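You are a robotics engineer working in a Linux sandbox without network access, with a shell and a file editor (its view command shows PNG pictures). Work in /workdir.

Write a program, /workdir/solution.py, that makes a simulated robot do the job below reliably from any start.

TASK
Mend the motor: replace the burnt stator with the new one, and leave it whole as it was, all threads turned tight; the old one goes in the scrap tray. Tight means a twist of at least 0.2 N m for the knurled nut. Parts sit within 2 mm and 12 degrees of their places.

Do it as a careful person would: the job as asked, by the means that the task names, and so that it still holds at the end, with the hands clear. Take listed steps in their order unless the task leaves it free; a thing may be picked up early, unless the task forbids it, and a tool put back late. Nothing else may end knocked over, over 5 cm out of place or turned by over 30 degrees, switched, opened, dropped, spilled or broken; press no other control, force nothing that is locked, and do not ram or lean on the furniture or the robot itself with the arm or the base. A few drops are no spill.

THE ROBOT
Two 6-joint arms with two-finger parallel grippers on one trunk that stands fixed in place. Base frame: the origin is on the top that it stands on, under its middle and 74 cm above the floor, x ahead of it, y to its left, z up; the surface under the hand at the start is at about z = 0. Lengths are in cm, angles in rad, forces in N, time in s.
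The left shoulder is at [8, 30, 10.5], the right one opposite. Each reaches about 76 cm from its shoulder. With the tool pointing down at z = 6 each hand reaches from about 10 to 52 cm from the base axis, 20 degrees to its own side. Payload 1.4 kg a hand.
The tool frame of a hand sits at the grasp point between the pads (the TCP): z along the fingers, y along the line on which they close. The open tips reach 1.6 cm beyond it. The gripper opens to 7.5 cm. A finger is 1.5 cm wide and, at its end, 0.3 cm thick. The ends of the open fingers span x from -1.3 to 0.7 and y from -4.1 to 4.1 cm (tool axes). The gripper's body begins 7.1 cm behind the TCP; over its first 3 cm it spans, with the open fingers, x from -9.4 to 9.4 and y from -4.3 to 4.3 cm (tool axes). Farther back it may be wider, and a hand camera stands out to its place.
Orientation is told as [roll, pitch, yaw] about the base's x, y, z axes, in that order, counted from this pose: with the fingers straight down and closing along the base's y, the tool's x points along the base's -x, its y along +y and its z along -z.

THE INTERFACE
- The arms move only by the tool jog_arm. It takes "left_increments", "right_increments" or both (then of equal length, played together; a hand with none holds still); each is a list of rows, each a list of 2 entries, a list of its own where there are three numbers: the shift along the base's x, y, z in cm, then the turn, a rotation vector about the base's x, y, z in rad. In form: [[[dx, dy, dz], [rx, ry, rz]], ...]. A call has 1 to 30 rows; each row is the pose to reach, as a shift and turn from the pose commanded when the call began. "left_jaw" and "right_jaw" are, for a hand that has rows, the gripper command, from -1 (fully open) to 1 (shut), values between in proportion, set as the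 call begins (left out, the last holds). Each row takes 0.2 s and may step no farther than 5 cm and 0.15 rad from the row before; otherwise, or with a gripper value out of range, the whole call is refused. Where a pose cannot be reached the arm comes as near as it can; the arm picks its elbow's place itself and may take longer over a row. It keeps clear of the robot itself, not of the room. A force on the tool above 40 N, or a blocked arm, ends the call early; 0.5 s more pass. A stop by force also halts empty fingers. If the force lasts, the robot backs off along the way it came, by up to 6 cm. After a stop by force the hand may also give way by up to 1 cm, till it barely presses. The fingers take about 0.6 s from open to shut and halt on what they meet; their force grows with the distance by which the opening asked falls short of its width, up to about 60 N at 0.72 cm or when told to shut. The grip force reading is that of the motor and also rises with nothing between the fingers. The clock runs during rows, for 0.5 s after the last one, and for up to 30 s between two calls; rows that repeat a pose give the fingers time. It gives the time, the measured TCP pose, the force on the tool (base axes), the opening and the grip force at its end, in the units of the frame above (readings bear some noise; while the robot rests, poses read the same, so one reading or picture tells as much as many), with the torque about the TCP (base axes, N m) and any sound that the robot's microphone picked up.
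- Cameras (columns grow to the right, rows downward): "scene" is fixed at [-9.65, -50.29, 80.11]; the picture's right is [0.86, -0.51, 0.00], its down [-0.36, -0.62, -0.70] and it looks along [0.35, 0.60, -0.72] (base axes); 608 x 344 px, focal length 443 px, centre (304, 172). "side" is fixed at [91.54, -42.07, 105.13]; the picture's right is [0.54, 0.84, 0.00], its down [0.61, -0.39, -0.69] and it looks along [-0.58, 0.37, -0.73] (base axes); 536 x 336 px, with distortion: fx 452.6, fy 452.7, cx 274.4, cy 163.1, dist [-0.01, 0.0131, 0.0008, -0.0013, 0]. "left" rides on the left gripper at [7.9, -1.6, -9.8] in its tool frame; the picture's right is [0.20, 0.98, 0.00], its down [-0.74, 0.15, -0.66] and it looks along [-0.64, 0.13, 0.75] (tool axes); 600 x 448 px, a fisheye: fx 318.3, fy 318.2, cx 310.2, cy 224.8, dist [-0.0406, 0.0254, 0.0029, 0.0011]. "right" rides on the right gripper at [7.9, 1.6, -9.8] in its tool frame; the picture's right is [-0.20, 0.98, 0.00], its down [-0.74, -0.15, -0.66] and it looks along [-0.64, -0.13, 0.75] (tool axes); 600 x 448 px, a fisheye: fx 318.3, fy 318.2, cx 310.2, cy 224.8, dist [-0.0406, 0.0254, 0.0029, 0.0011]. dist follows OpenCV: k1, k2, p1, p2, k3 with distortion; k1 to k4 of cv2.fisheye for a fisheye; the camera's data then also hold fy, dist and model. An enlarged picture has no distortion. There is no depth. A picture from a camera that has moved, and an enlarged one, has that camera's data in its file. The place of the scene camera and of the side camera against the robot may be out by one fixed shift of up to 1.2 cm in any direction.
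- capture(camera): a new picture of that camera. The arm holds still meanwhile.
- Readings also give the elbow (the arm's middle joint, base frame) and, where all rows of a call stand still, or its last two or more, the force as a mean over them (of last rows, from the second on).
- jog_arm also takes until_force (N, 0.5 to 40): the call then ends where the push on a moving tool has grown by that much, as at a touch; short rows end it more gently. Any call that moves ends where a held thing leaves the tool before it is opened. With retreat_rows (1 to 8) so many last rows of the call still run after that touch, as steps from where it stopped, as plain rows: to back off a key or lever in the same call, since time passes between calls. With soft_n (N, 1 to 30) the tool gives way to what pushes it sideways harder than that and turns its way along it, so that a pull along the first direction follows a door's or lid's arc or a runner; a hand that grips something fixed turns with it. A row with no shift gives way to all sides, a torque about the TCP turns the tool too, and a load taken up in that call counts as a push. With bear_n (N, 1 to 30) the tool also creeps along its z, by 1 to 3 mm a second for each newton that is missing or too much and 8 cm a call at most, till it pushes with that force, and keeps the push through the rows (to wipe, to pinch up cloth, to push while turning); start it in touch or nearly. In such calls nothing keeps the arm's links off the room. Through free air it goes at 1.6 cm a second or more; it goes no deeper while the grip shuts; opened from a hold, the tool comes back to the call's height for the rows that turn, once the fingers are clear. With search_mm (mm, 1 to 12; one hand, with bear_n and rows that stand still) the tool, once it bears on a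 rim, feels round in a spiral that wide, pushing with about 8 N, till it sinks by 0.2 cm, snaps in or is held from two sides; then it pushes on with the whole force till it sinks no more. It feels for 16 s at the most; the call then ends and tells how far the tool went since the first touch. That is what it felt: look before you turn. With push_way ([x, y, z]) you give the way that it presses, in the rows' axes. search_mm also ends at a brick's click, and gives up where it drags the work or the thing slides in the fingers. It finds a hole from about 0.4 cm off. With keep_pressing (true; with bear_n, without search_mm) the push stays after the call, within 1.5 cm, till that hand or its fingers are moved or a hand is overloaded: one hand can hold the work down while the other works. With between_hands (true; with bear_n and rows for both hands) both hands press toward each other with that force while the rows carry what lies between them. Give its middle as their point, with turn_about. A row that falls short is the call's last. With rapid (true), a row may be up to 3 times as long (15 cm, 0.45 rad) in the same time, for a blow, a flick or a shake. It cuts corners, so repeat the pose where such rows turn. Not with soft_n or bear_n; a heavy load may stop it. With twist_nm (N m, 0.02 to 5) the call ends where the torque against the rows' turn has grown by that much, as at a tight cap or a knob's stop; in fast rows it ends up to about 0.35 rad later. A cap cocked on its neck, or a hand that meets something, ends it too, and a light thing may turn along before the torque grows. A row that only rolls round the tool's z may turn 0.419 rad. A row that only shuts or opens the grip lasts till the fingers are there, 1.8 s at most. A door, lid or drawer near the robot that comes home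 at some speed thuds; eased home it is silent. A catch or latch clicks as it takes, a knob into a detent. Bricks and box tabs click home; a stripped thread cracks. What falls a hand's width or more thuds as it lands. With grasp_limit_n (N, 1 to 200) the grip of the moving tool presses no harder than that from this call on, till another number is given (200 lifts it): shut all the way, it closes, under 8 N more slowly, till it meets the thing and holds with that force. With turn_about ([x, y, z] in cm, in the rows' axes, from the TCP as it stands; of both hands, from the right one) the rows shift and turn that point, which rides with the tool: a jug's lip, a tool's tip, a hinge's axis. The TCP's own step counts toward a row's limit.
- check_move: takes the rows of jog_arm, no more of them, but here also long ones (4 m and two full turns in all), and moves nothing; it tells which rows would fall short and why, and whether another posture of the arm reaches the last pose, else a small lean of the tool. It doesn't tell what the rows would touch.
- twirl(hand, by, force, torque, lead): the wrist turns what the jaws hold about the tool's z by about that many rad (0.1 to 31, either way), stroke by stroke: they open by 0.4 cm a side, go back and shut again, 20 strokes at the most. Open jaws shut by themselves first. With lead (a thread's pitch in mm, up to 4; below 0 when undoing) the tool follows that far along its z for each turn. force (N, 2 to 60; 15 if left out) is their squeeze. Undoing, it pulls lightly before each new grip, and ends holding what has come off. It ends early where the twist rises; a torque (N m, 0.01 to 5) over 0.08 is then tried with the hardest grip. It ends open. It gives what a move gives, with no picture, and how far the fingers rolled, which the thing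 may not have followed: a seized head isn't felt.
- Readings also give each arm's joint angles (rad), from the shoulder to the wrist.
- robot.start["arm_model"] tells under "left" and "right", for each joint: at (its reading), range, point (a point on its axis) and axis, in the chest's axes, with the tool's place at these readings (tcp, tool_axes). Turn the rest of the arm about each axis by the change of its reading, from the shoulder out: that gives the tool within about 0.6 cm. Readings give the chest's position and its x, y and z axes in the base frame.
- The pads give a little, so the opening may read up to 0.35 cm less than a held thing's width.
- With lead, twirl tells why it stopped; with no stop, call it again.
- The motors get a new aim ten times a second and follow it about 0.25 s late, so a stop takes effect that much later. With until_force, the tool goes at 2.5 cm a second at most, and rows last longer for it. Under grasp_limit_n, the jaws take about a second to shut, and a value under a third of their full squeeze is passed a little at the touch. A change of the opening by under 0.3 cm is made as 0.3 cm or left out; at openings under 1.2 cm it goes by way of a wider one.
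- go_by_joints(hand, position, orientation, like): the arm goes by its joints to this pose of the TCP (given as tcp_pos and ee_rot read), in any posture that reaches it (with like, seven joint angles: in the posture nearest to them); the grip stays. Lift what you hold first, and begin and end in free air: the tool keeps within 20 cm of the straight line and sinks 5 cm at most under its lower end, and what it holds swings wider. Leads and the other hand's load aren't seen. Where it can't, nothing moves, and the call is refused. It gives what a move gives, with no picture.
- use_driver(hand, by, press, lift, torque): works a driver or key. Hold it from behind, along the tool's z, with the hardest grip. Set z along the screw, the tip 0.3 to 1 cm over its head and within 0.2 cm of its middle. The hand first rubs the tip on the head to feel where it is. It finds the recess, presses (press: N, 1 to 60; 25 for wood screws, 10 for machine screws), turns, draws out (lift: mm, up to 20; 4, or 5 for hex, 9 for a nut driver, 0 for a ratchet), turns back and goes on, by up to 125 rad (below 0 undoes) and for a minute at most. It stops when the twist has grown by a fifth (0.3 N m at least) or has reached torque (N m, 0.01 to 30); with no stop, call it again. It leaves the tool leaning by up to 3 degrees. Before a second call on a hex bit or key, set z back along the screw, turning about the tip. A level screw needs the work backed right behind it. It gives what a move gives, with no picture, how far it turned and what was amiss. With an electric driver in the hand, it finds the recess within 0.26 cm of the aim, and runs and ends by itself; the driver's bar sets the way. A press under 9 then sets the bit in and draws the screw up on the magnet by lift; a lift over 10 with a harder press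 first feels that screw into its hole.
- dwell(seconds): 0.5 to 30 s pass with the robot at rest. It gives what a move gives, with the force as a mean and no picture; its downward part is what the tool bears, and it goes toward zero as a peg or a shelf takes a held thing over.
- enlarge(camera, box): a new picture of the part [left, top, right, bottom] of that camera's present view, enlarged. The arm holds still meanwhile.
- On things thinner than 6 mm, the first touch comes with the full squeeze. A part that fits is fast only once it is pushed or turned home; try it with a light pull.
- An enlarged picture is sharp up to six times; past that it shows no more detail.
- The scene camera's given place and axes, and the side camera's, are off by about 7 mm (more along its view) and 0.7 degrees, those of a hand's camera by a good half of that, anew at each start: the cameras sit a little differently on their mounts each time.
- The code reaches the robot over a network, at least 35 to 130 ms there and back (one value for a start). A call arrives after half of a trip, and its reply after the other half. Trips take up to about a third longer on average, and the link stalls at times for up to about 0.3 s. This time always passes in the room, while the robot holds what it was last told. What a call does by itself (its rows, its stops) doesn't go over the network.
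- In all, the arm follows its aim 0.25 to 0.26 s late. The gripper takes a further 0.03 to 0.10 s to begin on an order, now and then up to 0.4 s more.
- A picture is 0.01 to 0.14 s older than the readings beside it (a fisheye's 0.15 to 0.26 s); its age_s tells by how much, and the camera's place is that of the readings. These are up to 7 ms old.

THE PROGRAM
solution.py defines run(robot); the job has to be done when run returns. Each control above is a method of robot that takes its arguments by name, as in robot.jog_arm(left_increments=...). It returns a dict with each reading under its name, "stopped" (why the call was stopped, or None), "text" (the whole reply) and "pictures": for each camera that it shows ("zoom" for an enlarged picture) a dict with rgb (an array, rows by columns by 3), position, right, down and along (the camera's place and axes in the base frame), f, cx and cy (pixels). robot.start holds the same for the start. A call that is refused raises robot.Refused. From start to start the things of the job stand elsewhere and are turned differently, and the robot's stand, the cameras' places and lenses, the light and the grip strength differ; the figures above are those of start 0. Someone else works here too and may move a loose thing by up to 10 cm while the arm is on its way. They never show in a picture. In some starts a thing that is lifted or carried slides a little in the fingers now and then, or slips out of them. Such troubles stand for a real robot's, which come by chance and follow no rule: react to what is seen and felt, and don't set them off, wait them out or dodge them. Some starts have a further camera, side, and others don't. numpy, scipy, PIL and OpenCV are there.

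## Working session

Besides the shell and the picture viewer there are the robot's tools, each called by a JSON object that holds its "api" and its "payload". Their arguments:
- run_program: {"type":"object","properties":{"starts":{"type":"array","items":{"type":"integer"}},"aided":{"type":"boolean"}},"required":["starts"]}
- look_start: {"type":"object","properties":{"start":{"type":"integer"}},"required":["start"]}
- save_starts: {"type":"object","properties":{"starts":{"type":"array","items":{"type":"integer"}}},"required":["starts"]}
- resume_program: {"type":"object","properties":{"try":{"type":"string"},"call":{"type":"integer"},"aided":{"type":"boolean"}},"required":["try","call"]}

Start 0 reads:
clock: 0.0
left_tcp_pos: [39.37, 29.54, 11.58]
left_ee_rot: [-0.005, 0.03, 0.0]
left_force: [0.0, -1.0, 0.1]
left_wrist_torque: [0.02, -0.01, -0.04]
left_opening: 7.5
left_gripper_force: 0.1
left_joint angles: [0.009, 0.442, 0.0, 1.326, 1.403, 1.566, 0.01]
left_elbow: [19.3, 29.91, 34.41]
right_tcp_pos: [39.82, -29.58, 12.02]
right_ee_rot: [0.009, 0.025, 0.015]
right_force: [0.2, 0.4, 0.2]
right_wrist_torque: [0.03, -0.01, -0.01]
right_opening: 7.5
right_gripper_force: 0.0
right_joint angles: [0.009, 0.457, 0.0, 1.285, 1.424, 1.562, -0.005]
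right_elbow: [19.69, -29.89, 34.2]
chest position: [0.01, 0.0, 10.5]
chest axes: [[1.0, 0.0, 0.0], [0.0, 1.0, 0.0], [0.0, 0.0, 1.0]]
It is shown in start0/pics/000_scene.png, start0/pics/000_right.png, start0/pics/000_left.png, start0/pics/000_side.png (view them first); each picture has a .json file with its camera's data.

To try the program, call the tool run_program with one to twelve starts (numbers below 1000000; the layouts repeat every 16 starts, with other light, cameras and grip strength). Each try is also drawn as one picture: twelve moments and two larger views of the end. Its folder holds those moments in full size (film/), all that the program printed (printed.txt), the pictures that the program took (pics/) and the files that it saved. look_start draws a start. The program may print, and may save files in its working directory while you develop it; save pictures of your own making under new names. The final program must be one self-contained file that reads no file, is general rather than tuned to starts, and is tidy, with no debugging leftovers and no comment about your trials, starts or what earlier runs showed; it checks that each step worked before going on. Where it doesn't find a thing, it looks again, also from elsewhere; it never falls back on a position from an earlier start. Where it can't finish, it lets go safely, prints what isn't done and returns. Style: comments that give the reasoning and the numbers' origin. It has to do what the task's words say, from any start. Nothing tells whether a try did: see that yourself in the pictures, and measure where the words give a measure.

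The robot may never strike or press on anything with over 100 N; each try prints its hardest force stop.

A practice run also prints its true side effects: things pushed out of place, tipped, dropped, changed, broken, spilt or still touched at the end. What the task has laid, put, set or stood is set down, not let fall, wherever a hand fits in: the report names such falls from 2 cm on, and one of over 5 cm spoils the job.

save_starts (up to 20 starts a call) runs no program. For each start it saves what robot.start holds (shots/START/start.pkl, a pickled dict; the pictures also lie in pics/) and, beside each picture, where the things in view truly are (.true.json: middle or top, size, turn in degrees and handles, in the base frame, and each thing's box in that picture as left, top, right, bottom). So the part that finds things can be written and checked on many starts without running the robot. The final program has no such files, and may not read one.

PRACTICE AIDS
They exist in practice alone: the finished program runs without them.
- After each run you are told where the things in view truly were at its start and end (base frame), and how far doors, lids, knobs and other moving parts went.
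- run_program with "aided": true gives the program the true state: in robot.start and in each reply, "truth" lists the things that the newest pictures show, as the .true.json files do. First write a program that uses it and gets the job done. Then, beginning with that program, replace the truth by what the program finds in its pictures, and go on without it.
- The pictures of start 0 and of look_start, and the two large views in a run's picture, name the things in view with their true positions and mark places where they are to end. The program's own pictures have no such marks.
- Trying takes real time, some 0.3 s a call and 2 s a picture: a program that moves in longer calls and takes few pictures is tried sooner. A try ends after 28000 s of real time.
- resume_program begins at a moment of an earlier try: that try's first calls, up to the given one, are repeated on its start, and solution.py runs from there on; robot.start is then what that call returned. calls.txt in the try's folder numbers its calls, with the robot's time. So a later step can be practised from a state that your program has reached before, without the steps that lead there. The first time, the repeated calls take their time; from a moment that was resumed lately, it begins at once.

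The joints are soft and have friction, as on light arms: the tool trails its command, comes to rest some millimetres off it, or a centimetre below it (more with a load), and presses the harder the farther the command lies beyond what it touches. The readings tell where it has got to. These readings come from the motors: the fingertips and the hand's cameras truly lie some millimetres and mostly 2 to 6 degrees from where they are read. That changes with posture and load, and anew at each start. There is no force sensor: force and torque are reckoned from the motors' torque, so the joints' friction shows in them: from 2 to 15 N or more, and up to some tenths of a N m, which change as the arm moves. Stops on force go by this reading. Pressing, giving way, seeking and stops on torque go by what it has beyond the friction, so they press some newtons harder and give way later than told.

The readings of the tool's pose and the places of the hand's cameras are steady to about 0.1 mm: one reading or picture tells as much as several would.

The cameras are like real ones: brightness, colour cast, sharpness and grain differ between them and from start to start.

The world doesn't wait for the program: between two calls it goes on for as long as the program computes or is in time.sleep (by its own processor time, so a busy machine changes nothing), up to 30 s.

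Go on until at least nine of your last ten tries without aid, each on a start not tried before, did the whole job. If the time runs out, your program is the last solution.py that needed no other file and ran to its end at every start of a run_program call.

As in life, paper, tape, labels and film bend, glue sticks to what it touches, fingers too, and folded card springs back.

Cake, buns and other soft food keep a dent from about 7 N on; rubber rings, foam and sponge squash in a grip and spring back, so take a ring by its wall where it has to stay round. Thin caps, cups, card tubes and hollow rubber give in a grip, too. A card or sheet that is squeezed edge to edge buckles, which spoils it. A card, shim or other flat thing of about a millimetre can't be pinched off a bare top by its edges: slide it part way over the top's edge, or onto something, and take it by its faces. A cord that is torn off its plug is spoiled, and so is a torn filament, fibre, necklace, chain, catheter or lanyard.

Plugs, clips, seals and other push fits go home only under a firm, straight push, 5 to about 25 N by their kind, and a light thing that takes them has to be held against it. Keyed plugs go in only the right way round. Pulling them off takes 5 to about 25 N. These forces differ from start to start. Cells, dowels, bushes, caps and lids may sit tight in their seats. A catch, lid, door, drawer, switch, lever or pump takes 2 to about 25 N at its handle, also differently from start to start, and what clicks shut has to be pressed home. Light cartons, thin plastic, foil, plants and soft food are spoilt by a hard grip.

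```bash
cd /workdir; ls -laR . | head -50; cat start0/pics/*.json; nproc; free -g; python3 -c "import cv2, scipy, numpy; print(cv2.__version__, scipy.__version__, numpy.__version__)"
```

```text
.:
total 16
drwxr-xr-x  4 agent agent 4096 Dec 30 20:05 .
drwxr-xr-x 22 root  root  4096 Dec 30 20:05 ..
drwxr-xr-x  2 agent agent 4096 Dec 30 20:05 pics
drwxr-xr-x  3 agent agent 4096 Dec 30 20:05 start0

./pics:
total 8
drwxr-xr-x 2 agent agent 4096 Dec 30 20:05 .
drwxr-xr-x 4 agent agent 4096 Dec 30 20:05 ..

./start0:
total 12
drwxr-xr-x 3 agent agent 4096 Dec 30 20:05 .
drwxr-xr-x 4 agent agent 4096 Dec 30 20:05 ..
drwxr-xr-x 2 agent agent 4096 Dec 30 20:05 pics

./start0/pics:
total 1364
drwxr-xr-x 2 agent agent   4096 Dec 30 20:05 .
drwxr-xr-x 3 agent agent   4096 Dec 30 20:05 ..
-rw-r--r-- 1 agent agent    270 Jan  1  1970 000_left.json
-rw-r--r-- 1 agent agent 389641 Jan  1  1970 000_left.png
-rw-r--r-- 1 agent agent    272 Jan  1  1970 000_right.json
-rw-r--r-- 1 agent agent 386097 Jan  1  1970 000_right.png
-rw-r--r-- 1 agent agent    196 Jan  1  1970 000_scene.json
-rw-r--r-- 1 agent agent 308830 Jan  1  1970 000_scene.png
-rw-r--r-- 1 agent agent    273 Jan  1  1970 000_side.json
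-rw-r--r-- 1 agent agent 276444 Jan  1  1970 000_side.png
{"position": [31.75, 27.94, 21.68], "right": [-0.203, 0.9791, 0.0023], "down": [0.7577, 0.1556, 0.6338], "along": [0.6201, 0.1304, -0.7735], "f": 318.3, "cx": 310.2, "cy": 224.8, "fy": 318.2, "dist": [-0.0406, 0.0254, 0.0029, 0.0011], "model": "fisheye", "age_s": 0.236}{"position": [32.14, -28.17, 22.05], "right": [0.1891, 0.9819, 0.0047], "down": [0.757, -0.1488, 0.6362], "along": [0.6255, -0.1167, -0.7715], "f": 318.3, "cx": 310.2, "cy": 224.8, "fy": 318.2, "dist": [-0.0406, 0.0254, 0.0029, 0.0011], "model": "fisheye", "age_s": 0.161}{"position": [-9.65, -50.29, 80.11], "right": [0.8622, -0.5066, 0.0], "down": [-0.3628, -0.6176, -0.6978], "along": [0.3535, 0.6017, -0.7163], "f": 443.2, "cx": 304.0, "cy": 172.0, "age_s": 0.096}{"position": [91.54, -42.07, 105.13], "right": [0.5413, 0.8408, 0.0], "down": [0.6124, -0.3942, -0.6852], "along": [-0.5762, 0.3709, -0.7283], "f": 452.6, "cx": 274.4, "cy": 163.1, "fy": 452.7, "dist": [-0.01, 0.0131, 0.0008, -0.0013, 0], "model": "radial", "age_s": 0.079}2
               total        used        free      shared  buff/cache   available
Mem:               3           0           3           0           0           3
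Swap:              0           0           0
4.12.0 1.16.1 2.3.5
```

View /workdir/start0/pics/000_scene.png

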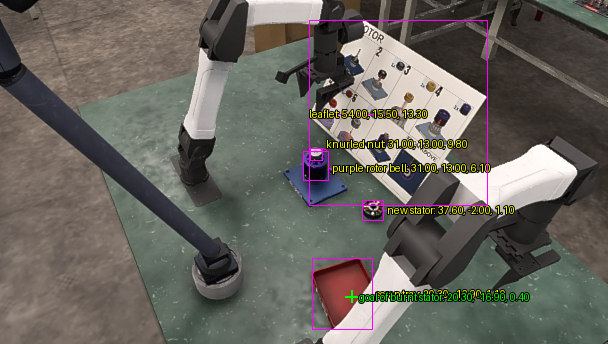

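View /workdir/start0/pics/000_right.png

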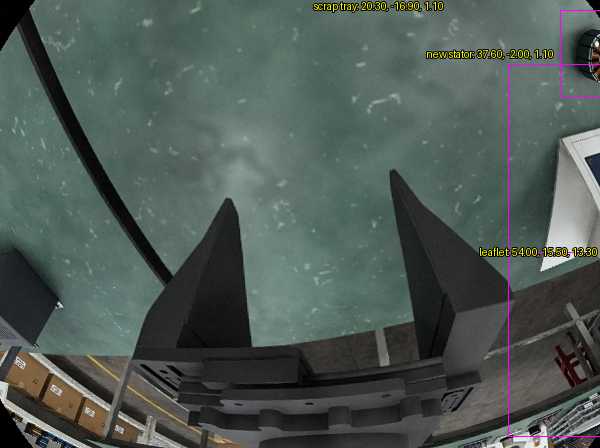

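View /workdir/start0/pics/000_left.png

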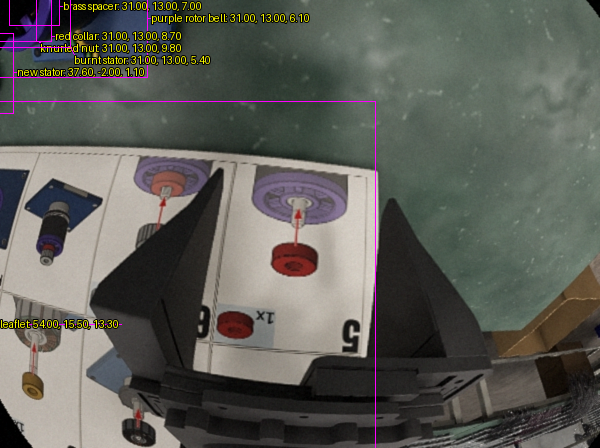

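View /workdir/start0/pics/000_side.png

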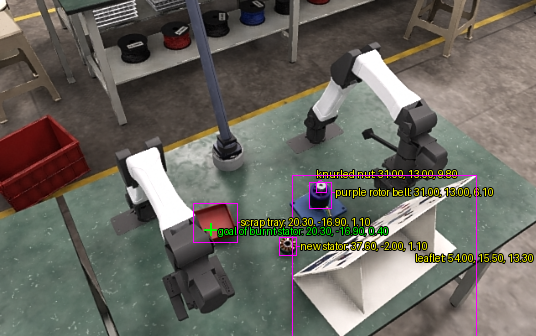

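{"api": "save_starts", "payload": {"starts": [0,1,2,3,4,5,6,7,8,9,10,11,12,13,14,15]}}

```text
shots/0: start.pkl, pics/000_scene.true.json, pics/000_right.true.json, pics/000_left.true.json, pics/000_side.true.json
shots/1: start.pkl, pics/000_scene.true.json, pics/000_right.true.json, pics/000_left.true.json, pics/000_side.true.json
shots/2: start.pkl, pics/000_scene.true.json, pics/000_right.true.json, pics/000_left.true.json, pics/000_side.true.json
shots/3: start.pkl, pics/000_scene.true.json, pics/000_right.true.json, pics/000_left.true.json, pics/000_side.true.json
shots/4: start.pkl, pics/000_scene.true.json, pics/000_right.true.json, pics/000_left.true.json, pics/000_side.true.json
shots/5: start.pkl, pics/000_scene.true.json, pics/000_right.true.json, pics/000_left.true.json, pics/000_side.true.json
shots/6: start.pkl, pics/000_scene.true.json, pics/000_right.true.json, pics/000_left.true.json, pics/000_side.true.json
shots/7: start.pkl, pics/000_scene.true.json, pics/000_right.true.json, pics/000_left.true.json, pics/000_side.true.json
shots/8: start.pkl, pics/000_scene.true.json, pics/000_right.true.json, pics/000_left.true.json, pics/000_side.true.json
shots/9: start.pkl, pics/000_scene.true.json, pics/000_right.true.json, pics/000_left.true.json, pics/000_side.true.json
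shots/10: start.pkl, pics/000_scene.true.json, pics/000_right.true.json, pics/000_left.true.json, pics/000_side.true.json
shots/11: start.pkl, pics/000_scene.true.json, pics/000_right.true.json, pics/000_left.true.json, pics/000_side.true.json
shots/12: start.pkl, pics/000_scene.true.json, pics/000_right.true.json, pics/000_left.true.json, pics/000_side.true.json
shots/13: start.pkl, pics/000_scene.true.json, pics/000_right.true.json, pics/000_left.true.json, pics/000_side.true.json
shots/14: start.pkl, pics/000_scene.true.json, pics/000_right.true.json, pics/000_left.true.json, pics/000_side.true.json
shots/15: start.pkl, pics/000_scene.true.json, pics/000_right.true.json, pics/000_left.true.json, pics/000_side.true.json
```

```bash
cd /workdir; ls shots/0 shots/0/pics; for c in scene left side; do cat shots/0/pics/000_$c.true.json; echo; done; python3 -c "
import pickle
d=pickle.load(open('shots/0/start.pkl','rb'))
for k,v in d.items():
    if k=='pictures':
        for c,p in v.items(): print(c,{a:(b if a!='rgb' else b.shape) for a,b in p.items()})
    else: print(k,v)
"
```

```text
shots/0:
pics
start.pkl

shots/0/pics:
000_left.json
000_left.png
000_left.true.json
000_right.json
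000_right.png
000_right.true.json
000_scene.json
000_scene.png
000_scene.true.json
000_side.json
000_side.png
000_side.true.json
{"time_s": 0.0, "things": [{"name": "new stator", "centre": [37.6, -2.0, 1.1], "size": [4.5, 4.5, 2.2], "yaw": -40.0, "tilt": 0, "foot_top_z": [0.0, 2.2], "box": [362, 200, 383, 220]}, {"name": "brass spacer", "centre": [31.0, 13.0, 7.0], "size": [2.0, 2.0, 1.0], "yaw": -90.0, "tilt": 0, "foot_top_z": [6.5, 7.5]}, {"name": "purple rotor bell", "centre": [31.0, 13.0, 6.1], "size": [5.7, 5.7, 4.3], "yaw": -90.0, "tilt": 0, "foot_top_z": [4.0, 8.3], "box": [303, 151, 328, 180]}, {"name": "red collar", "centre": [31.0, 13.0, 8.7], "size": [2.5, 2.5, 0.9], "yaw": -90.0, "tilt": 0, "foot_top_z": [8.3, 9.2]}, {"name": "knurled nut", "centre": [31.0, 13.0, 9.8], "size": [2.7, 2.7, 1.3], "yaw": -90.0, "tilt": 0, "foot_top_z": [9.2, 10.5], "box": [310, 148, 322, 160]}, {"name": "burnt stator", "centre": [31.0, 13.0, 5.4], "size": [4.5, 4.5, 2.2], "yaw": -90.0, "tilt": 0, "foot_top_z": [4.3, 6.5]}, {"name": "mend scrap", "top": [20.3, -16.9, 0.4], "size": [12.4, 10.4], "yaw": -101.0}, {"name": "leaflet", "centre": [54.0, 15.5, 13.3], "size": [42.0, 19.3, 26.5], "yaw": -86.0, "tilt": 0, "foot_top_z": [0.0, 26.5], "box": [309, 20, 487, 205]}, {"name": "scrap tray", "centre": [20.3, -16.9, 1.1], "size": [13.0, 11.0, 2.2], "yaw": -101.0, "tilt": 0, "foot_top_z": [0.0, 2.2], "box": [312, 258, 372, 329]}]}
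{"time_s": 0.0, "things": [{"name": "new stator", "centre": [37.6, -2.0, 1.1], "size": [4.5, 4.5, 2.2], "yaw": -40.0, "tilt": 0, "foot_top_z": [0.0, 2.2], "box": [-40, 33, 13, 113]}, {"name": "brass spacer", "centre": [31.0, 13.0, 7.0], "size": [2.0, 2.0, 1.0], "yaw": -90.0, "tilt": 0, "foot_top_z": [6.5, 7.5], "box": [9, -39, 59, 25]}, {"name": "purple rotor bell", "centre": [31.0, 13.0, 6.1], "size": [5.7, 5.7, 4.3], "yaw": -90.0, "tilt": 0, "foot_top_z": [4.0, 8.3], "box": [-31, -112, 147, 77]}, {"name": "red collar", "centre": [31.0, 13.0, 8.7], "size": [2.5, 2.5, 0.9], "yaw": -90.0, "tilt": 0, "foot_top_z": [8.3, 9.2], "box": [-21, -51, 51, 41]}, {"name": "knurled nut", "centre": [31.0, 13.0, 9.8], "size": [2.7, 2.7, 1.3], "yaw": -90.0, "tilt": 0, "foot_top_z": [9.2, 10.5], "box": [-21, -41, 36, 41]}, {"name": "burnt stator", "centre": [31.0, 13.0, 5.4], "size": [4.5, 4.5, 2.2], "yaw": -90.0, "tilt": 0, "foot_top_z": [4.3, 6.5], "box": [-16, -61, 70, 47]}, {"name": "mend scrap", "top": [20.3, -16.9, 0.4], "size": [12.4, 10.4], "yaw": -101.0}, {"name": "leaflet", "centre": [54.0, 15.5, 13.3], "size": [42.0, 19.3, 26.5], "yaw": -86.0, "tilt": 0, "foot_top_z": [0.0, 26.5], "box": [-46, 101, 375, 551]}, {"name": "scrap tray", "centre": [20.3, -16.9, 1.1], "size": [13.0, 11.0, 2.2], "yaw": -101.0, "tilt": 0, "foot_top_z": [0.0, 2.2]}]}
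{"time_s": 0.0, "things": [{"name": "new stator", "centre": [37.6, -2.0, 1.1], "size": [4.5, 4.5, 2.2], "yaw": -40.0, "tilt": 0, "foot_top_z": [0.0, 2.2], "box": [279, 237, 296, 255]}, {"name": "brass spacer", "centre": [31.0, 13.0, 7.0], "size": [2.0, 2.0, 1.0], "yaw": -90.0, "tilt": 0, "foot_top_z": [6.5, 7.5]}, {"name": "purple rotor bell", "centre": [31.0, 13.0, 6.1], "size": [5.7, 5.7, 4.3], "yaw": -90.0, "tilt": 0, "foot_top_z": [4.0, 8.3], "box": [309, 182, 331, 208]}, {"name": "red collar", "centre": [31.0, 13.0, 8.7], "size": [2.5, 2.5, 0.9], "yaw": -90.0, "tilt": 0, "foot_top_z": [8.3, 9.2]}, {"name": "knurled nut", "centre": [31.0, 13.0, 9.8], "size": [2.7, 2.7, 1.3], "yaw": -90.0, "tilt": 0, "foot_top_z": [9.2, 10.5], "box": [316, 182, 326, 192]}, {"name": "burnt stator", "centre": [31.0, 13.0, 5.4], "size": [4.5, 4.5, 2.2], "yaw": -90.0, "tilt": 0, "foot_top_z": [4.3, 6.5]}, {"name": "mend scrap", "top": [20.3, -16.9, 0.4], "size": [12.4, 10.4], "yaw": -101.0}, {"name": "leaflet", "centre": [54.0, 15.5, 13.3], "size": [42.0, 19.3, 26.5], "yaw": -86.0, "tilt": 0, "foot_top_z": [0.0, 26.5], "box": [292, 175, 476, 338]}, {"name": "scrap tray", "centre": [20.3, -16.9, 1.1], "size": [13.0, 11.0, 2.2], "yaw": -101.0, "tilt": 0, "foot_top_z": [0.0, 2.2], "box": [193, 203, 237, 242]}]}
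stopped None
text clock: 0.0
left_tcp_pos: [39.37, 29.54, 11.58]
left_ee_rot: [-0.005, 0.03, 0.0]
left_force: [0.0, -1.0, 0.1]
left_wrist_torque: [0.02, -0.01, -0.04]
left_opening: 7.5
left_gripper_force: 0.1
left_joint angles: [0.009, 0.442, 0.0, 1.326, 1.403, 1.566, 0.01]
left_elbow: [19.3, 29.91, 34.41]
right_tcp_pos: [39.82, -29.58, 12.02]
right_ee_rot: [0.009, 0.025, 0.015]
right_force: [0.2, 0.4, 0.2]
right_wrist_torque: [0.03, -0.01, -0.01]
right_opening: 7.5
right_gripper_force: 0.0
right_joint angles: [0.009, 0.457, 0.0, 1.285, 1.424, 1.562, -0.005]
right_elbow: [19.69, -29.89, 34.2]
chest position: [0.01, 0.0, 10.5]
chest axes: [[1.0, 0.0, 0.0], [0.0, 1.0, 0.0], [0.0, 0.0, 1.0]]
clock 0.0
left_tcp_pos [39.37, 29.54, 11.58]
left_ee_rot [-0.005, 0.03, 0.0]
left_force [0.0, -1.0, 0.1]
left_wrist_torque [0.02, -0.01, -0.04]
left_opening 7.5
left_gripper_force 0.1
left_joint angles [0.009, 0.442, 0.0, 1.326, 1.403, 1.566, 0.01]
left_elbow [19.3, 29.91, 34.41]
right_tcp_pos [39.82, -29.58, 12.02]
right_ee_rot [0.009, 0.025, 0.015]
right_force [0.2, 0.4, 0.2]
right_wrist_torque [0.03, -0.01, -0.01]
right_opening 7.5
right_gripper_force 0.0
right_joint angles [0.009, 0.457, 0.0, 1.285, 1.424, 1.562, -0.005]
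right_elbow [19.69, -29.89, 34.2]
chest position [0.01, 0.0, 10.5]
chest axes [[1.0, 0.0, 0.0], [0.0, 1.0, 0.0], [0.0, 0.0, 1.0]]
scene {'position': array([ -9.65, -50.29,  80.11]), 'right': array([ 0.8622, -0.5066,  0.    ]), 'down': array([-0.3628, -0.6176, -0.6978]), 'along': array([ 0.3535,  0.6017, -0.7163]), 'f': 443.2, 'cx': 304.0, 'cy': 172.0, 'age_s': 0.096, 'rgb': (344, 608, 3)}
right {'position': array([ 32.14, -28.17,  22.05]), 'right': array([0.1891, 0.9819, 0.0047]), 'down': array([ 0.757 , -0.1488,  0.6362]), 'along': array([ 0.6255, -0.1167, -0.7715]), 'f': 318.3, 'cx': 310.2, 'cy': 224.8, 'fy': 318.2, 'dist': array([-0.0406,  0.0254,  0.0029,  0.0011]), 'model': 'fisheye', 'age_s': 0.161, 'rgb': (448, 600, 3)}
left {'position': array([31.75, 27.94, 21.68]), 'right': array([-0.203 ,  0.9791,  0.0023]), 'down': array([0.7577, 0.1556, 0.6338]), 'along': array([ 0.6201,  0.1304, -0.7735]), 'f': 318.3, 'cx': 310.2, 'cy': 224.8, 'fy': 318.2, 'dist': array([-0.0406,  0.0254,  0.0029,  0.0011]), 'model': 'fisheye', 'age_s': 0.236, 'rgb': (448, 600, 3)}
side {'position': array([ 91.54, -42.07, 105.13]), 'right': array([0.5413, 0.8408, 0.    ]), 'down': array([ 0.6124, -0.3942, -0.6852]), 'along': array([-0.5762,  0.3709, -0.7283]), 'f': 452.6, 'cx': 274.4, 'cy': 163.1, 'fy': 452.7, 'dist': array([-0.01  ,  0.0131,  0.0008, -0.0013,  0.    ]), 'model': 'radial', 'age_s': 0.079, 'rgb': (336, 536, 3)}
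arm_model {'left': {'at': [0.00908, 0.44122, 0.00017, 1.32645, 1.40324, 1.56486, 0.00977], 'range': [[-2.58309, 3.01942], [-1.53589, 2.05949], [0.0, 0.0], [0.03491, 3.05433], [-1.53589, 1.53589], [0.03491, 3.10669], [-2.05949, 2.05949]], 'point': [[6.0, 30.0, -4.09], [8.0, 29.98, 0.0], [8.0, 29.98, 0.0], [19.27, 29.88, 23.88], [44.47, 29.65, 24.97], [48.2, 29.62, 17.45], [44.15, 29.63, 14.04]], 'axis': [[0.0, 0.0, -1.0], [0.0091, 1.0, 0.0], [0.0, 0.0, 0.0], [0.0091, 1.0, 0.0], [0.0091, 1.0, 0.0], [0.9995, -0.0091, -0.0293], [0.0294, 0.0058, 0.9996]], 'slides': [False, False, False, False, False, False, False], 'tcp': [39.37, 29.55, 1.08], 'tool_axes': [[-0.9996, -0.0008, 0.0294], [-0.0009, 1.0, -0.0057], [-0.0294, -0.0058, -0.9996]]}, 'right': {'at': [0.00908, 0.45728, 0.0, 1.28421, 1.42489, 1.56277, -0.00593], 'range': [[-2.58309, 3.01942], [-1.53589, 2.05949], [0.0, 0.0], [0.03491, 3.05433], [-1.53589, 1.53589], [0.03491, 3.10669], [-2.05949, 2.05949]], 'point': [[6.0, -30.0, -4.09], [8.0, -29.98, 0.0], [8.0, -29.98, 0.0], [19.65, -29.87, 23.69], [44.82, -29.64, 25.44], [48.58, -29.61, 17.95], [44.55, -29.62, 14.52]], 'axis': [[0.0, 0.0, 1.0], [-0.0091, 1.0, 0.0], [0.0, 0.0, 0.0], [-0.0091, 1.0, 0.0], [-0.0091, 1.0, 0.0], [-0.9997, -0.0091, 0.0247], [-0.0248, 0.0078, -0.9997]], 'slides': [False, False, False, False, False, False, False], 'tcp': [39.82, -29.58, 1.53], 'tool_axes': [[-0.9996, -0.0151, 0.0247], [-0.0149, 0.9999, 0.0081], [-0.0248, 0.0078, -0.9997]]}}
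```

```bash
cd /workdir; python3 -c "
import json,pickle
for s in range(16):
    d=pickle.load(open(f'shots/{s}/start.pkl','rb'))
    print('---',s, list(d['pictures']), d['left_tcp_pos'], d['right_tcp_pos'], d['chest position'], d['pictures']['scene']['position'], d['pictures']['scene']['f'],d['pictures']['scene']['rgb'].shape, d['pictures']['left']['f'],d['pictures']['left']['rgb'].shape)
    t=json.load(open(f'shots/{s}/pics/000_scene.true.json'))
    for x in t['things']: print('   ',x['name'],x.get('centre',x.get('top')),x['size'],x['yaw'],x.get('foot_top_z'))
"
python3 -c "
from PIL import Image
for cam in ['scene','side']:
  for k in range(2):
    W=Image.new('RGB',(640*3,360*3))
    for i in range(8):
        s=k*8+i
        im=Image.open(f'/workdir/shots/{s}/pics/000_{cam}.png'); W.paste(im,((i%3)*640,(i//3)*360))
    W.save(f'/workdir/pics/m_{cam}{k}.png')
"
```

```text
--- 0 ['scene', 'right', 'left', 'side'] [39.37, 29.54, 11.58] [39.82, -29.58, 12.02] [0.01, 0.0, 10.5] [ -9.65 -50.29  80.11] 443.2 (344, 608, 3) 318.3 (448, 600, 3)
    new stator [37.6, -2.0, 1.1] [4.5, 4.5, 2.2] -40.0 [0.0, 2.2]
    brass spacer [31.0, 13.0, 7.0] [2.0, 2.0, 1.0] -90.0 [6.5, 7.5]
    purple rotor bell [31.0, 13.0, 6.1] [5.7, 5.7, 4.3] -90.0 [4.0, 8.3]
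    red collar [31.0, 13.0, 8.7] [2.5, 2.5, 0.9] -90.0 [8.3, 9.2]
    knurled nut [31.0, 13.0, 9.8] [2.7, 2.7, 1.3] -90.0 [9.2, 10.5]
    burnt stator [31.0, 13.0, 5.4] [4.5, 4.5, 2.2] -90.0 [4.3, 6.5]
    mend scrap [20.3, -16.9, 0.4] [12.4, 10.4] -101.0 None
    leaflet [54.0, 15.5, 13.3] [42.0, 19.3, 26.5] -86.0 [0.0, 26.5]
    scrap tray [20.3, -16.9, 1.1] [13.0, 11.0, 2.2] -101.0 [0.0, 2.2]
--- 1 ['scene', 'right', 'left', 'side'] [39.87, 29.57, 12.41] [39.56, -29.6, 12.51] [-0.01, -0.0, 10.49] [  2.69 -41.15  85.3 ] 470.3 (344, 608, 3) 318.3 (448, 600, 3)
    new stator [35.5, 25.0, 1.1] [4.5, 4.5, 2.2] -179.0 [0.0, 2.2]
    brass spacer [31.0, 13.0, 7.0] [2.0, 2.0, 1.0] -90.0 [6.5, 7.5]
    purple rotor bell [31.0, 13.0, 6.1] [5.7, 5.7, 4.3] -90.0 [4.0, 8.3]
    red collar [31.0, 13.0, 8.7] [2.5, 2.5, 0.9] -90.0 [8.3, 9.2]
    knurled nut [31.0, 13.0, 9.8] [2.7, 2.7, 1.3] -90.0 [9.2, 10.5]
    burnt stator [31.0, 13.0, 5.4] [4.5, 4.5, 2.2] -90.0 [4.3, 6.5]
    mend scrap [27.8, -15.6, 0.4] [12.4, 10.4] 2.0 None
    scrap tray [27.8, -15.6, 1.1] [13.0, 11.0, 2.2] 2.0 [0.0, 2.2]
    leaflet [56.0, 10.4, 13.3] [42.0, 19.3, 26.5] -91.0 [0.0, 26.5]
--- 2 ['scene', 'right', 'left', 'side'] [39.62, 29.57, 11.84] [39.66, -29.54, 12.1] [0.02, -0.01, 10.5] [94.04 29.   77.93] 467.0 (344, 608, 3) 318.3 (448, 600, 3)
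    new stator [37.8, 5.7, 1.1] [4.5, 4.5, 2.2] -178.0 [0.0, 2.2]
    brass spacer [36.0, 18.0, 7.0] [2.0, 2.0, 1.0] -90.0 [6.5, 7.5]
    purple rotor bell [36.0, 18.0, 6.1] [5.7, 5.7, 4.3] -90.0 [4.0, 8.3]
    red collar [36.0, 18.0, 8.7] [2.5, 2.5, 0.9] -90.0 [8.3, 9.2]
    knurled nut [36.0, 18.0, 9.8] [2.7, 2.7, 1.3] -90.0 [9.2, 10.5]
    burnt stator [36.0, 18.0, 5.4] [4.5, 4.5, 2.2] -90.0 [4.3, 6.5]
    mend scrap [35.7, -16.4, 0.4] [12.4, 10.4] -79.0 None
    leaflet [57.1, 33.0, 13.3] [42.0, 19.3, 26.5] -93.0 [0.0, 26.5]
    scrap tray [35.7, -16.4, 1.1] [13.0, 11.0, 2.2] -79.0 [0.0, 2.2]
--- 3 ['scene', 'right', 'left', 'side'] [39.64, 29.48, 11.53] [39.73, -29.54, 12.07] [-0.0, 0.02, 10.51] [-20.29 -45.11  74.16] 453.8 (344, 608, 3) 318.3 (448, 600, 3)
    new stator [44.8, 28.4, 1.1] [4.5, 4.5, 2.2] -99.0 [0.0, 2.2]
    brass spacer [36.0, 18.0, 7.0] [2.0, 2.0, 1.0] -90.0 [6.5, 7.5]
    purple rotor bell [36.0, 18.0, 6.1] [5.7, 5.7, 4.3] -90.0 [4.0, 8.3]
    red collar [36.0, 18.0, 8.7] [2.5, 2.5, 0.9] -90.0 [8.3, 9.2]
    knurled nut [36.0, 18.0, 9.8] [2.7, 2.7, 1.3] -90.0 [9.2, 10.5]
    burnt stator [36.0, 18.0, 5.4] [4.5, 4.5, 2.2] -90.0 [4.3, 6.5]
    mend scrap [28.9, -17.6, 0.4] [12.4, 10.4] -77.0 None
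    scrap tray [28.9, -17.6, 1.1] [13.0, 11.0, 2.2] -77.0 [0.0, 2.2]
    leaflet [61.2, 24.4, 13.3] [42.0, 19.3, 26.5] -90.0 [0.0, 26.5]
--- 4 ['scene', 'right', 'left', 'side'] [39.7, 29.51, 11.52] [39.7, -29.62, 12.11] [-0.01, -0.02, 10.49] [ 73.8  -27.47  72.48] 419.4 (344, 608, 3) 318.3 (448, 600, 3)
    new stator [38.2, -4.9, 1.1] [4.5, 4.5, 2.2] 112.0 [0.0, 2.2]
    brass spacer [31.0, 13.0, 7.0] [2.0, 2.0, 1.0] -90.0 [6.5, 7.5]
    purple rotor bell [31.0, 13.0, 6.1] [5.7, 5.7, 4.3] -90.0 [4.0, 8.3]
    red collar [31.0, 13.0, 8.7] [2.5, 2.5, 0.9] -90.0 [8.3, 9.2]
    knurled nut [31.0, 13.0, 9.8] [2.7, 2.7, 1.3] -90.0 [9.2, 10.5]
    burnt stator [31.0, 13.0, 5.4] [4.5, 4.5, 2.2] -90.0 [4.3, 6.5]
    mend scrap [21.8, -10.7, 0.4] [12.4, 10.4] -73.0 None
    leaflet [54.8, 9.5, 13.3] [42.0, 19.3, 26.5] -85.0 [0.0, 26.5]
    scrap tray [21.8, -10.7, 1.1] [13.0, 11.0, 2.2] -73.0 [0.0, 2.2]
--- 5 ['scene', 'right', 'left', 'side'] [39.65, 29.57, 11.59] [39.67, -29.54, 12.13] [0.01, 0.0, 10.51] [-15.11 -51.65  65.97] 472.6 (344, 608, 3) 318.3 (448, 600, 3)
    new stator [37.3, 4.8, 1.1] [4.5, 4.5, 2.2] 90.0 [0.0, 2.2]
    brass spacer [36.0, 18.0, 7.0] [2.0, 2.0, 1.0] -90.0 [6.5, 7.5]
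    purple rotor bell [36.0, 18.0, 6.1] [5.7, 5.7, 4.3] -90.0 [4.0, 8.3]
    red collar [36.0, 18.0, 8.7] [2.5, 2.5, 0.9] -90.0 [8.3, 9.2]
    knurled nut [36.0, 18.0, 9.8] [2.7, 2.7, 1.3] -90.0 [9.2, 10.5]
    burnt stator [36.0, 18.0, 5.4] [4.5, 4.5, 2.2] -90.0 [4.3, 6.5]
    mend scrap [37.9, -10.3, 0.4] [12.4, 10.4] -8.0 None
    leaflet [56.2, 24.2, 13.3] [42.0, 19.3, 26.5] -91.0 [0.0, 26.5]
    scrap tray [37.9, -10.3, 1.1] [13.0, 11.0, 2.2] -8.0 [0.0, 2.2]
--- 6 ['scene', 'right', 'left', 'side'] [39.66, 29.59, 11.57] [39.83, -29.62, 12.04] [-0.01, 0.01, 10.5] [96.29  0.67 74.92] 436.9 (344, 608, 3) 318.3 (448, 600, 3)
    new stator [45.3, 12.4, 1.1] [4.5, 4.5, 2.2] 69.0 [0.0, 2.2]
    brass spacer [36.0, 18.0, 7.0] [2.0, 2.0, 1.0] -90.0 [6.5, 7.5]
    purple rotor bell [36.0, 18.0, 6.1] [5.7, 5.7, 4.3] -90.0 [4.0, 8.3]
    red collar [36.0, 18.0, 8.7] [2.5, 2.5, 0.9] -90.0 [8.3, 9.2]
    knurled nut [36.0, 18.0, 9.8] [2.7, 2.7, 1.3] -90.0 [9.2, 10.5]
    burnt stator [36.0, 18.0, 5.4] [4.5, 4.5, 2.2] -90.0 [4.3, 6.5]
    mend scrap [41.1, -7.0, 0.4] [12.4, 10.4] 162.0 None
    leaflet [60.9, 23.0, 13.3] [42.0, 19.3, 26.5] -90.0 [0.0, 26.5]
    scrap tray [41.1, -7.0, 1.1] [13.0, 11.0, 2.2] 162.0 [0.0, 2.2]
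--- 7 ['scene', 'right', 'left', 'side'] [39.69, 29.57, 11.58] [39.65, -29.58, 12.18] [0.0, -0.0, 10.52] [ -6.79 -55.25  80.98] 472.6 (344, 608, 3) 318.3 (448, 600, 3)
    new stator [28.0, -3.6, 1.1] [4.5, 4.5, 2.2] 121.0 [0.0, 2.2]
    purple rotor bell [36.0, 8.0, 6.1] [5.7, 5.7, 4.3] -90.0 [4.0, 8.3]
    red collar [36.0, 8.0, 8.7] [2.5, 2.5, 0.9] -90.0 [8.3, 9.2]
    knurled nut [36.0, 8.0, 9.8] [2.7, 2.7, 1.3] -90.0 [9.2, 10.5]
    burnt stator [36.0, 8.0, 5.4] [4.5, 4.5, 2.2] -90.0 [4.3, 6.5]
    mend scrap [37.9, -26.4, 0.4] [12.4, 10.4] -70.0 None
    scrap tray [37.9, -26.4, 1.1] [13.0, 11.0, 2.2] -70.0 [0.0, 2.2]
    leaflet [54.0, 21.8, 13.3] [42.0, 19.3, 26.5] -89.0 [0.0, 26.5]
--- 8 ['scene', 'right', 'left', 'side'] [39.33, 29.6, 11.5] [39.68, -29.58, 12.07] [-0.01, -0.0, 10.5] [-23.24 -61.18  64.13] 472.6 (344, 608, 3) 318.3 (448, 600, 3)
    new stator [21.4, -9.5, 1.1] [4.5, 4.5, 2.2] 140.0 [0.0, 2.2]
    purple rotor bell [26.0, 8.0, 6.1] [5.7, 5.7, 4.3] -90.0 [4.0, 8.3]
    red collar [26.0, 8.0, 8.7] [2.5, 2.5, 0.9] -90.0 [8.3, 9.2]
    knurled nut [26.0, 8.0, 9.8] [2.7, 2.7, 1.3] -90.0 [9.2, 10.5]
    mend scrap [37.5, -23.7, 0.4] [12.4, 10.4] -110.0 None
    scrap tray [37.5, -23.7, 1.1] [13.0, 11.0, 2.2] -110.0 [0.0, 2.2]
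    leaflet [49.3, 13.6, 13.3] [42.0, 19.3, 26.5] -97.0 [0.0, 26.5]
--- 9 ['scene', 'right', 'left', 'side'] [39.57, 29.56, 11.49] [39.73, -29.58, 12.1] [-0.01, 0.0, 10.49] [-14.55 -46.88  81.64] 472.6 (344, 608, 3) 318.3 (448, 600, 3)
    new stator [20.8, 5.6, 1.1] [4.5, 4.5, 2.2] -82.0 [0.0, 2.2]
    brass spacer [31.0, 13.0, 7.0] [2.0, 2.0, 1.0] -90.0 [6.5, 7.5]
    purple rotor bell [31.0, 13.0, 6.1] [5.7, 5.7, 4.3] -90.0 [4.0, 8.3]
    red collar [31.0, 13.0, 8.7] [2.5, 2.5, 0.9] -90.0 [8.3, 9.2]
    knurled nut [31.0, 13.0, 9.8] [2.7, 2.7, 1.3] -90.0 [9.2, 10.5]
    burnt stator [31.0, 13.0, 5.4] [4.5, 4.5, 2.2] -90.0 [4.3, 6.5]
    mend scrap [30.6, -9.0, 0.4] [12.4, 10.4] -125.0 None
    leaflet [55.6, 20.4, 13.3] [42.0, 19.3, 26.5] -89.0 [0.0, 26.5]
    scrap tray [30.6, -9.0, 1.1] [13.0, 11.0, 2.2] -125.0 [0.0, 2.2]
--- 10 ['scene', 'right', 'left', 'side'] [30.59, 29.57, 11.73] [39.75, -29.59, 12.02] [-0.0, 0.01, 10.51] [ -2.72 -45.52  87.31] 455.2 (344, 608, 3) 318.3 (448, 600, 3)
    new stator [23.1, -1.2, 1.1] [4.5, 4.5, 2.2] -91.0 [0.0, 2.2]
    brass spacer [26.0, 13.0, 7.0] [2.0, 2.0, 1.0] -90.0 [6.5, 7.5]
    purple rotor bell [26.0, 13.0, 6.1] [5.7, 5.7, 4.3] -90.0 [4.0, 8.3]
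    red collar [26.0, 13.0, 8.7] [2.5, 2.5, 0.9] -90.0 [8.3, 9.2]
    knurled nut [26.0, 13.0, 9.8] [2.7, 2.7, 1.3] -90.0 [9.2, 10.5]
    burnt stator [26.0, 13.0, 5.4] [4.5, 4.5, 2.2] -90.0 [4.3, 6.5]
    mend scrap [31.6, -22.5, 0.4] [12.4, 10.4] -98.0 None
    scrap tray [31.6, -22.5, 1.1] [13.0, 11.0, 2.2] -98.0 [0.0, 2.2]
    leaflet [46.6, 26.0, 13.3] [42.0, 19.3, 26.5] -85.0 [0.0, 26.5]
--- 11 ['scene', 'right', 'left', 'side'] [39.49, 29.58, 11.75] [39.73, -29.57, 12.07] [0.01, -0.0, 10.5] [-40.01  88.38  94.17] 472.6 (344, 608, 3) 318.3 (448, 600, 3)
    new stator [23.8, 9.5, 1.1] [4.5, 4.5, 2.2] -47.0 [0.0, 2.2]
    brass spacer [36.0, 18.0, 7.0] [2.0, 2.0, 1.0] -90.0 [6.5, 7.5]
    purple rotor bell [36.0, 18.0, 6.1] [5.7, 5.7, 4.3] -90.0 [4.0, 8.3]
    red collar [36.0, 18.0, 8.7] [2.5, 2.5, 0.9] -90.0 [8.3, 9.2]
    knurled nut [36.0, 18.0, 9.8] [2.7, 2.7, 1.3] -90.0 [9.2, 10.5]
    burnt stator [36.0, 18.0, 5.4] [4.5, 4.5, 2.2] -90.0 [4.3, 6.5]
    mend scrap [42.7, -17.0, 0.4] [12.4, 10.4] -112.0 None
    scrap tray [42.7, -17.0, 1.1] [13.0, 11.0, 2.2] -112.0 [0.0, 2.2]
    leaflet [55.9, 36.4, 13.3] [42.0, 19.3, 26.5] -84.0 [0.0, 26.5]
--- 12 ['scene', 'right', 'left', 'side'] [39.71, 29.53, 11.46] [39.82, -29.52, 12.01] [-0.0, -0.01, 10.49] [-25.49 -25.94  62.19] 392.7 (344, 608, 3) 318.3 (448, 600, 3)
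    new stator [32.8, 3.9, 1.1] [4.5, 4.5, 2.2] 61.0 [0.0, 2.2]
    brass spacer [38.2, 15.6, 7.0] [2.0, 2.0, 1.0] -135.0 [6.5, 7.5]
    purple rotor bell [38.2, 15.6, 6.1] [5.7, 5.7, 4.3] -135.0 [4.0, 8.3]
    red collar [38.2, 15.6, 8.7] [2.5, 2.5, 0.9] -135.0 [8.3, 9.2]
    knurled nut [38.2, 15.6, 9.8] [2.7, 2.7, 1.3] -135.0 [9.2, 10.5]
    burnt stator [38.2, 15.6, 5.4] [4.5, 4.5, 2.2] -135.0 [4.3, 6.5]
    mend scrap [21.4, -13.4, 0.4] [12.4, 10.4] -138.0 None
    scrap tray [21.4, -13.4, 1.1] [13.0, 11.0, 2.2] -138.0 [0.0, 2.2]
    leaflet [59.7, 5.0, 13.3] [42.0, 19.3, 26.5] -131.0 [0.0, 26.5]
--- 13 ['scene', 'right', 'left', 'side'] [39.84, 29.57, 10.77] [39.82, -29.55, 12.05] [-0.01, -0.01, 10.51] [-23.9  -54.5   65.88] 472.6 (344, 608, 3) 318.3 (448, 600, 3)
    new stator [36.8, 8.7, 1.1] [4.5, 4.5, 2.2] -120.0 [0.0, 2.2]
    brass spacer [36.0, 23.0, 7.0] [2.0, 2.0, 1.0] -90.0 [6.5, 7.5]
    purple rotor bell [36.0, 23.0, 6.1] [5.7, 5.7, 4.3] -90.0 [4.0, 8.3]
    red collar [36.0, 23.0, 8.7] [2.5, 2.5, 0.9] -90.0 [8.3, 9.2]
    knurled nut [36.0, 23.0, 9.8] [2.7, 2.7, 1.3] -90.0 [9.2, 10.5]
    burnt stator [36.0, 23.0, 5.4] [4.5, 4.5, 2.2] -90.0 [4.3, 6.5]
    mend scrap [23.2, -7.2, 0.4] [12.4, 10.4] -92.0 None
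    leaflet [55.1, 32.4, 13.3] [42.0, 19.3, 26.5] -89.0 [0.0, 26.5]
    scrap tray [23.2, -7.2, 1.1] [13.0, 11.0, 2.2] -92.0 [0.0, 2.2]
--- 14 ['scene', 'right', 'left', 'side'] [39.67, 29.57, 12.52] [39.7, -29.57, 12.15] [0.01, 0.0, 10.51] [-29.25  57.31  62.04] 472.6 (344, 608, 3) 318.3 (448, 600, 3)
    new stator [38.3, -8.6, 1.1] [4.5, 4.5, 2.2] -130.0 [0.0, 2.2]
    brass spacer [31.0, 8.0, 7.0] [2.0, 2.0, 1.0] -90.0 [6.5, 7.5]
    purple rotor bell [31.0, 8.0, 6.1] [5.7, 5.7, 4.3] -90.0 [4.0, 8.3]
    red collar [31.0, 8.0, 8.7] [2.5, 2.5, 0.9] -90.0 [8.3, 9.2]
    knurled nut [31.0, 8.0, 9.8] [2.7, 2.7, 1.3] -90.0 [9.2, 10.5]
    burnt stator [31.0, 8.0, 5.4] [4.5, 4.5, 2.2] -90.0 [4.3, 6.5]
    mend scrap [19.0, -12.2, 0.4] [12.4, 10.4] -101.0 None
    leaflet [49.8, 18.1, 13.3] [42.0, 19.3, 26.5] -88.0 [0.0, 26.5]
    scrap tray [19.0, -12.2, 1.1] [13.0, 11.0, 2.2] -101.0 [0.0, 2.2]
--- 15 ['scene', 'right', 'left', 'side'] [39.64, 29.61, 11.47] [39.77, -29.57, 12.02] [0.01, -0.0, 10.5] [-23.3  -43.28  76.22] 472.6 (344, 608, 3) 318.3 (448, 600, 3)
    new stator [24.8, 21.0, 1.1] [4.5, 4.5, 2.2] -124.0 [0.0, 2.2]
    brass spacer [36.0, 18.0, 7.0] [2.0, 2.0, 1.0] -90.0 [6.5, 7.5]
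    purple rotor bell [36.0, 18.0, 6.1] [5.7, 5.7, 4.3] -90.0 [4.0, 8.3]
    red collar [36.0, 18.0, 8.7] [2.5, 2.5, 0.9] -90.0 [8.3, 9.2]
    knurled nut [36.0, 18.0, 9.8] [2.7, 2.7, 1.3] -90.0 [9.2, 10.5]
    burnt stator [36.0, 18.0, 5.4] [4.5, 4.5, 2.2] -90.0 [4.3, 6.5]
    mend scrap [38.2, -17.5, 0.4] [12.4, 10.4] -80.0 None
    scrap tray [38.2, -17.5, 1.1] [13.0, 11.0, 2.2] -80.0 [0.0, 2.2]
    leaflet [55.9, 21.9, 13.3] [42.0, 19.3, 26.5] -101.0 [0.0, 26.5]
```

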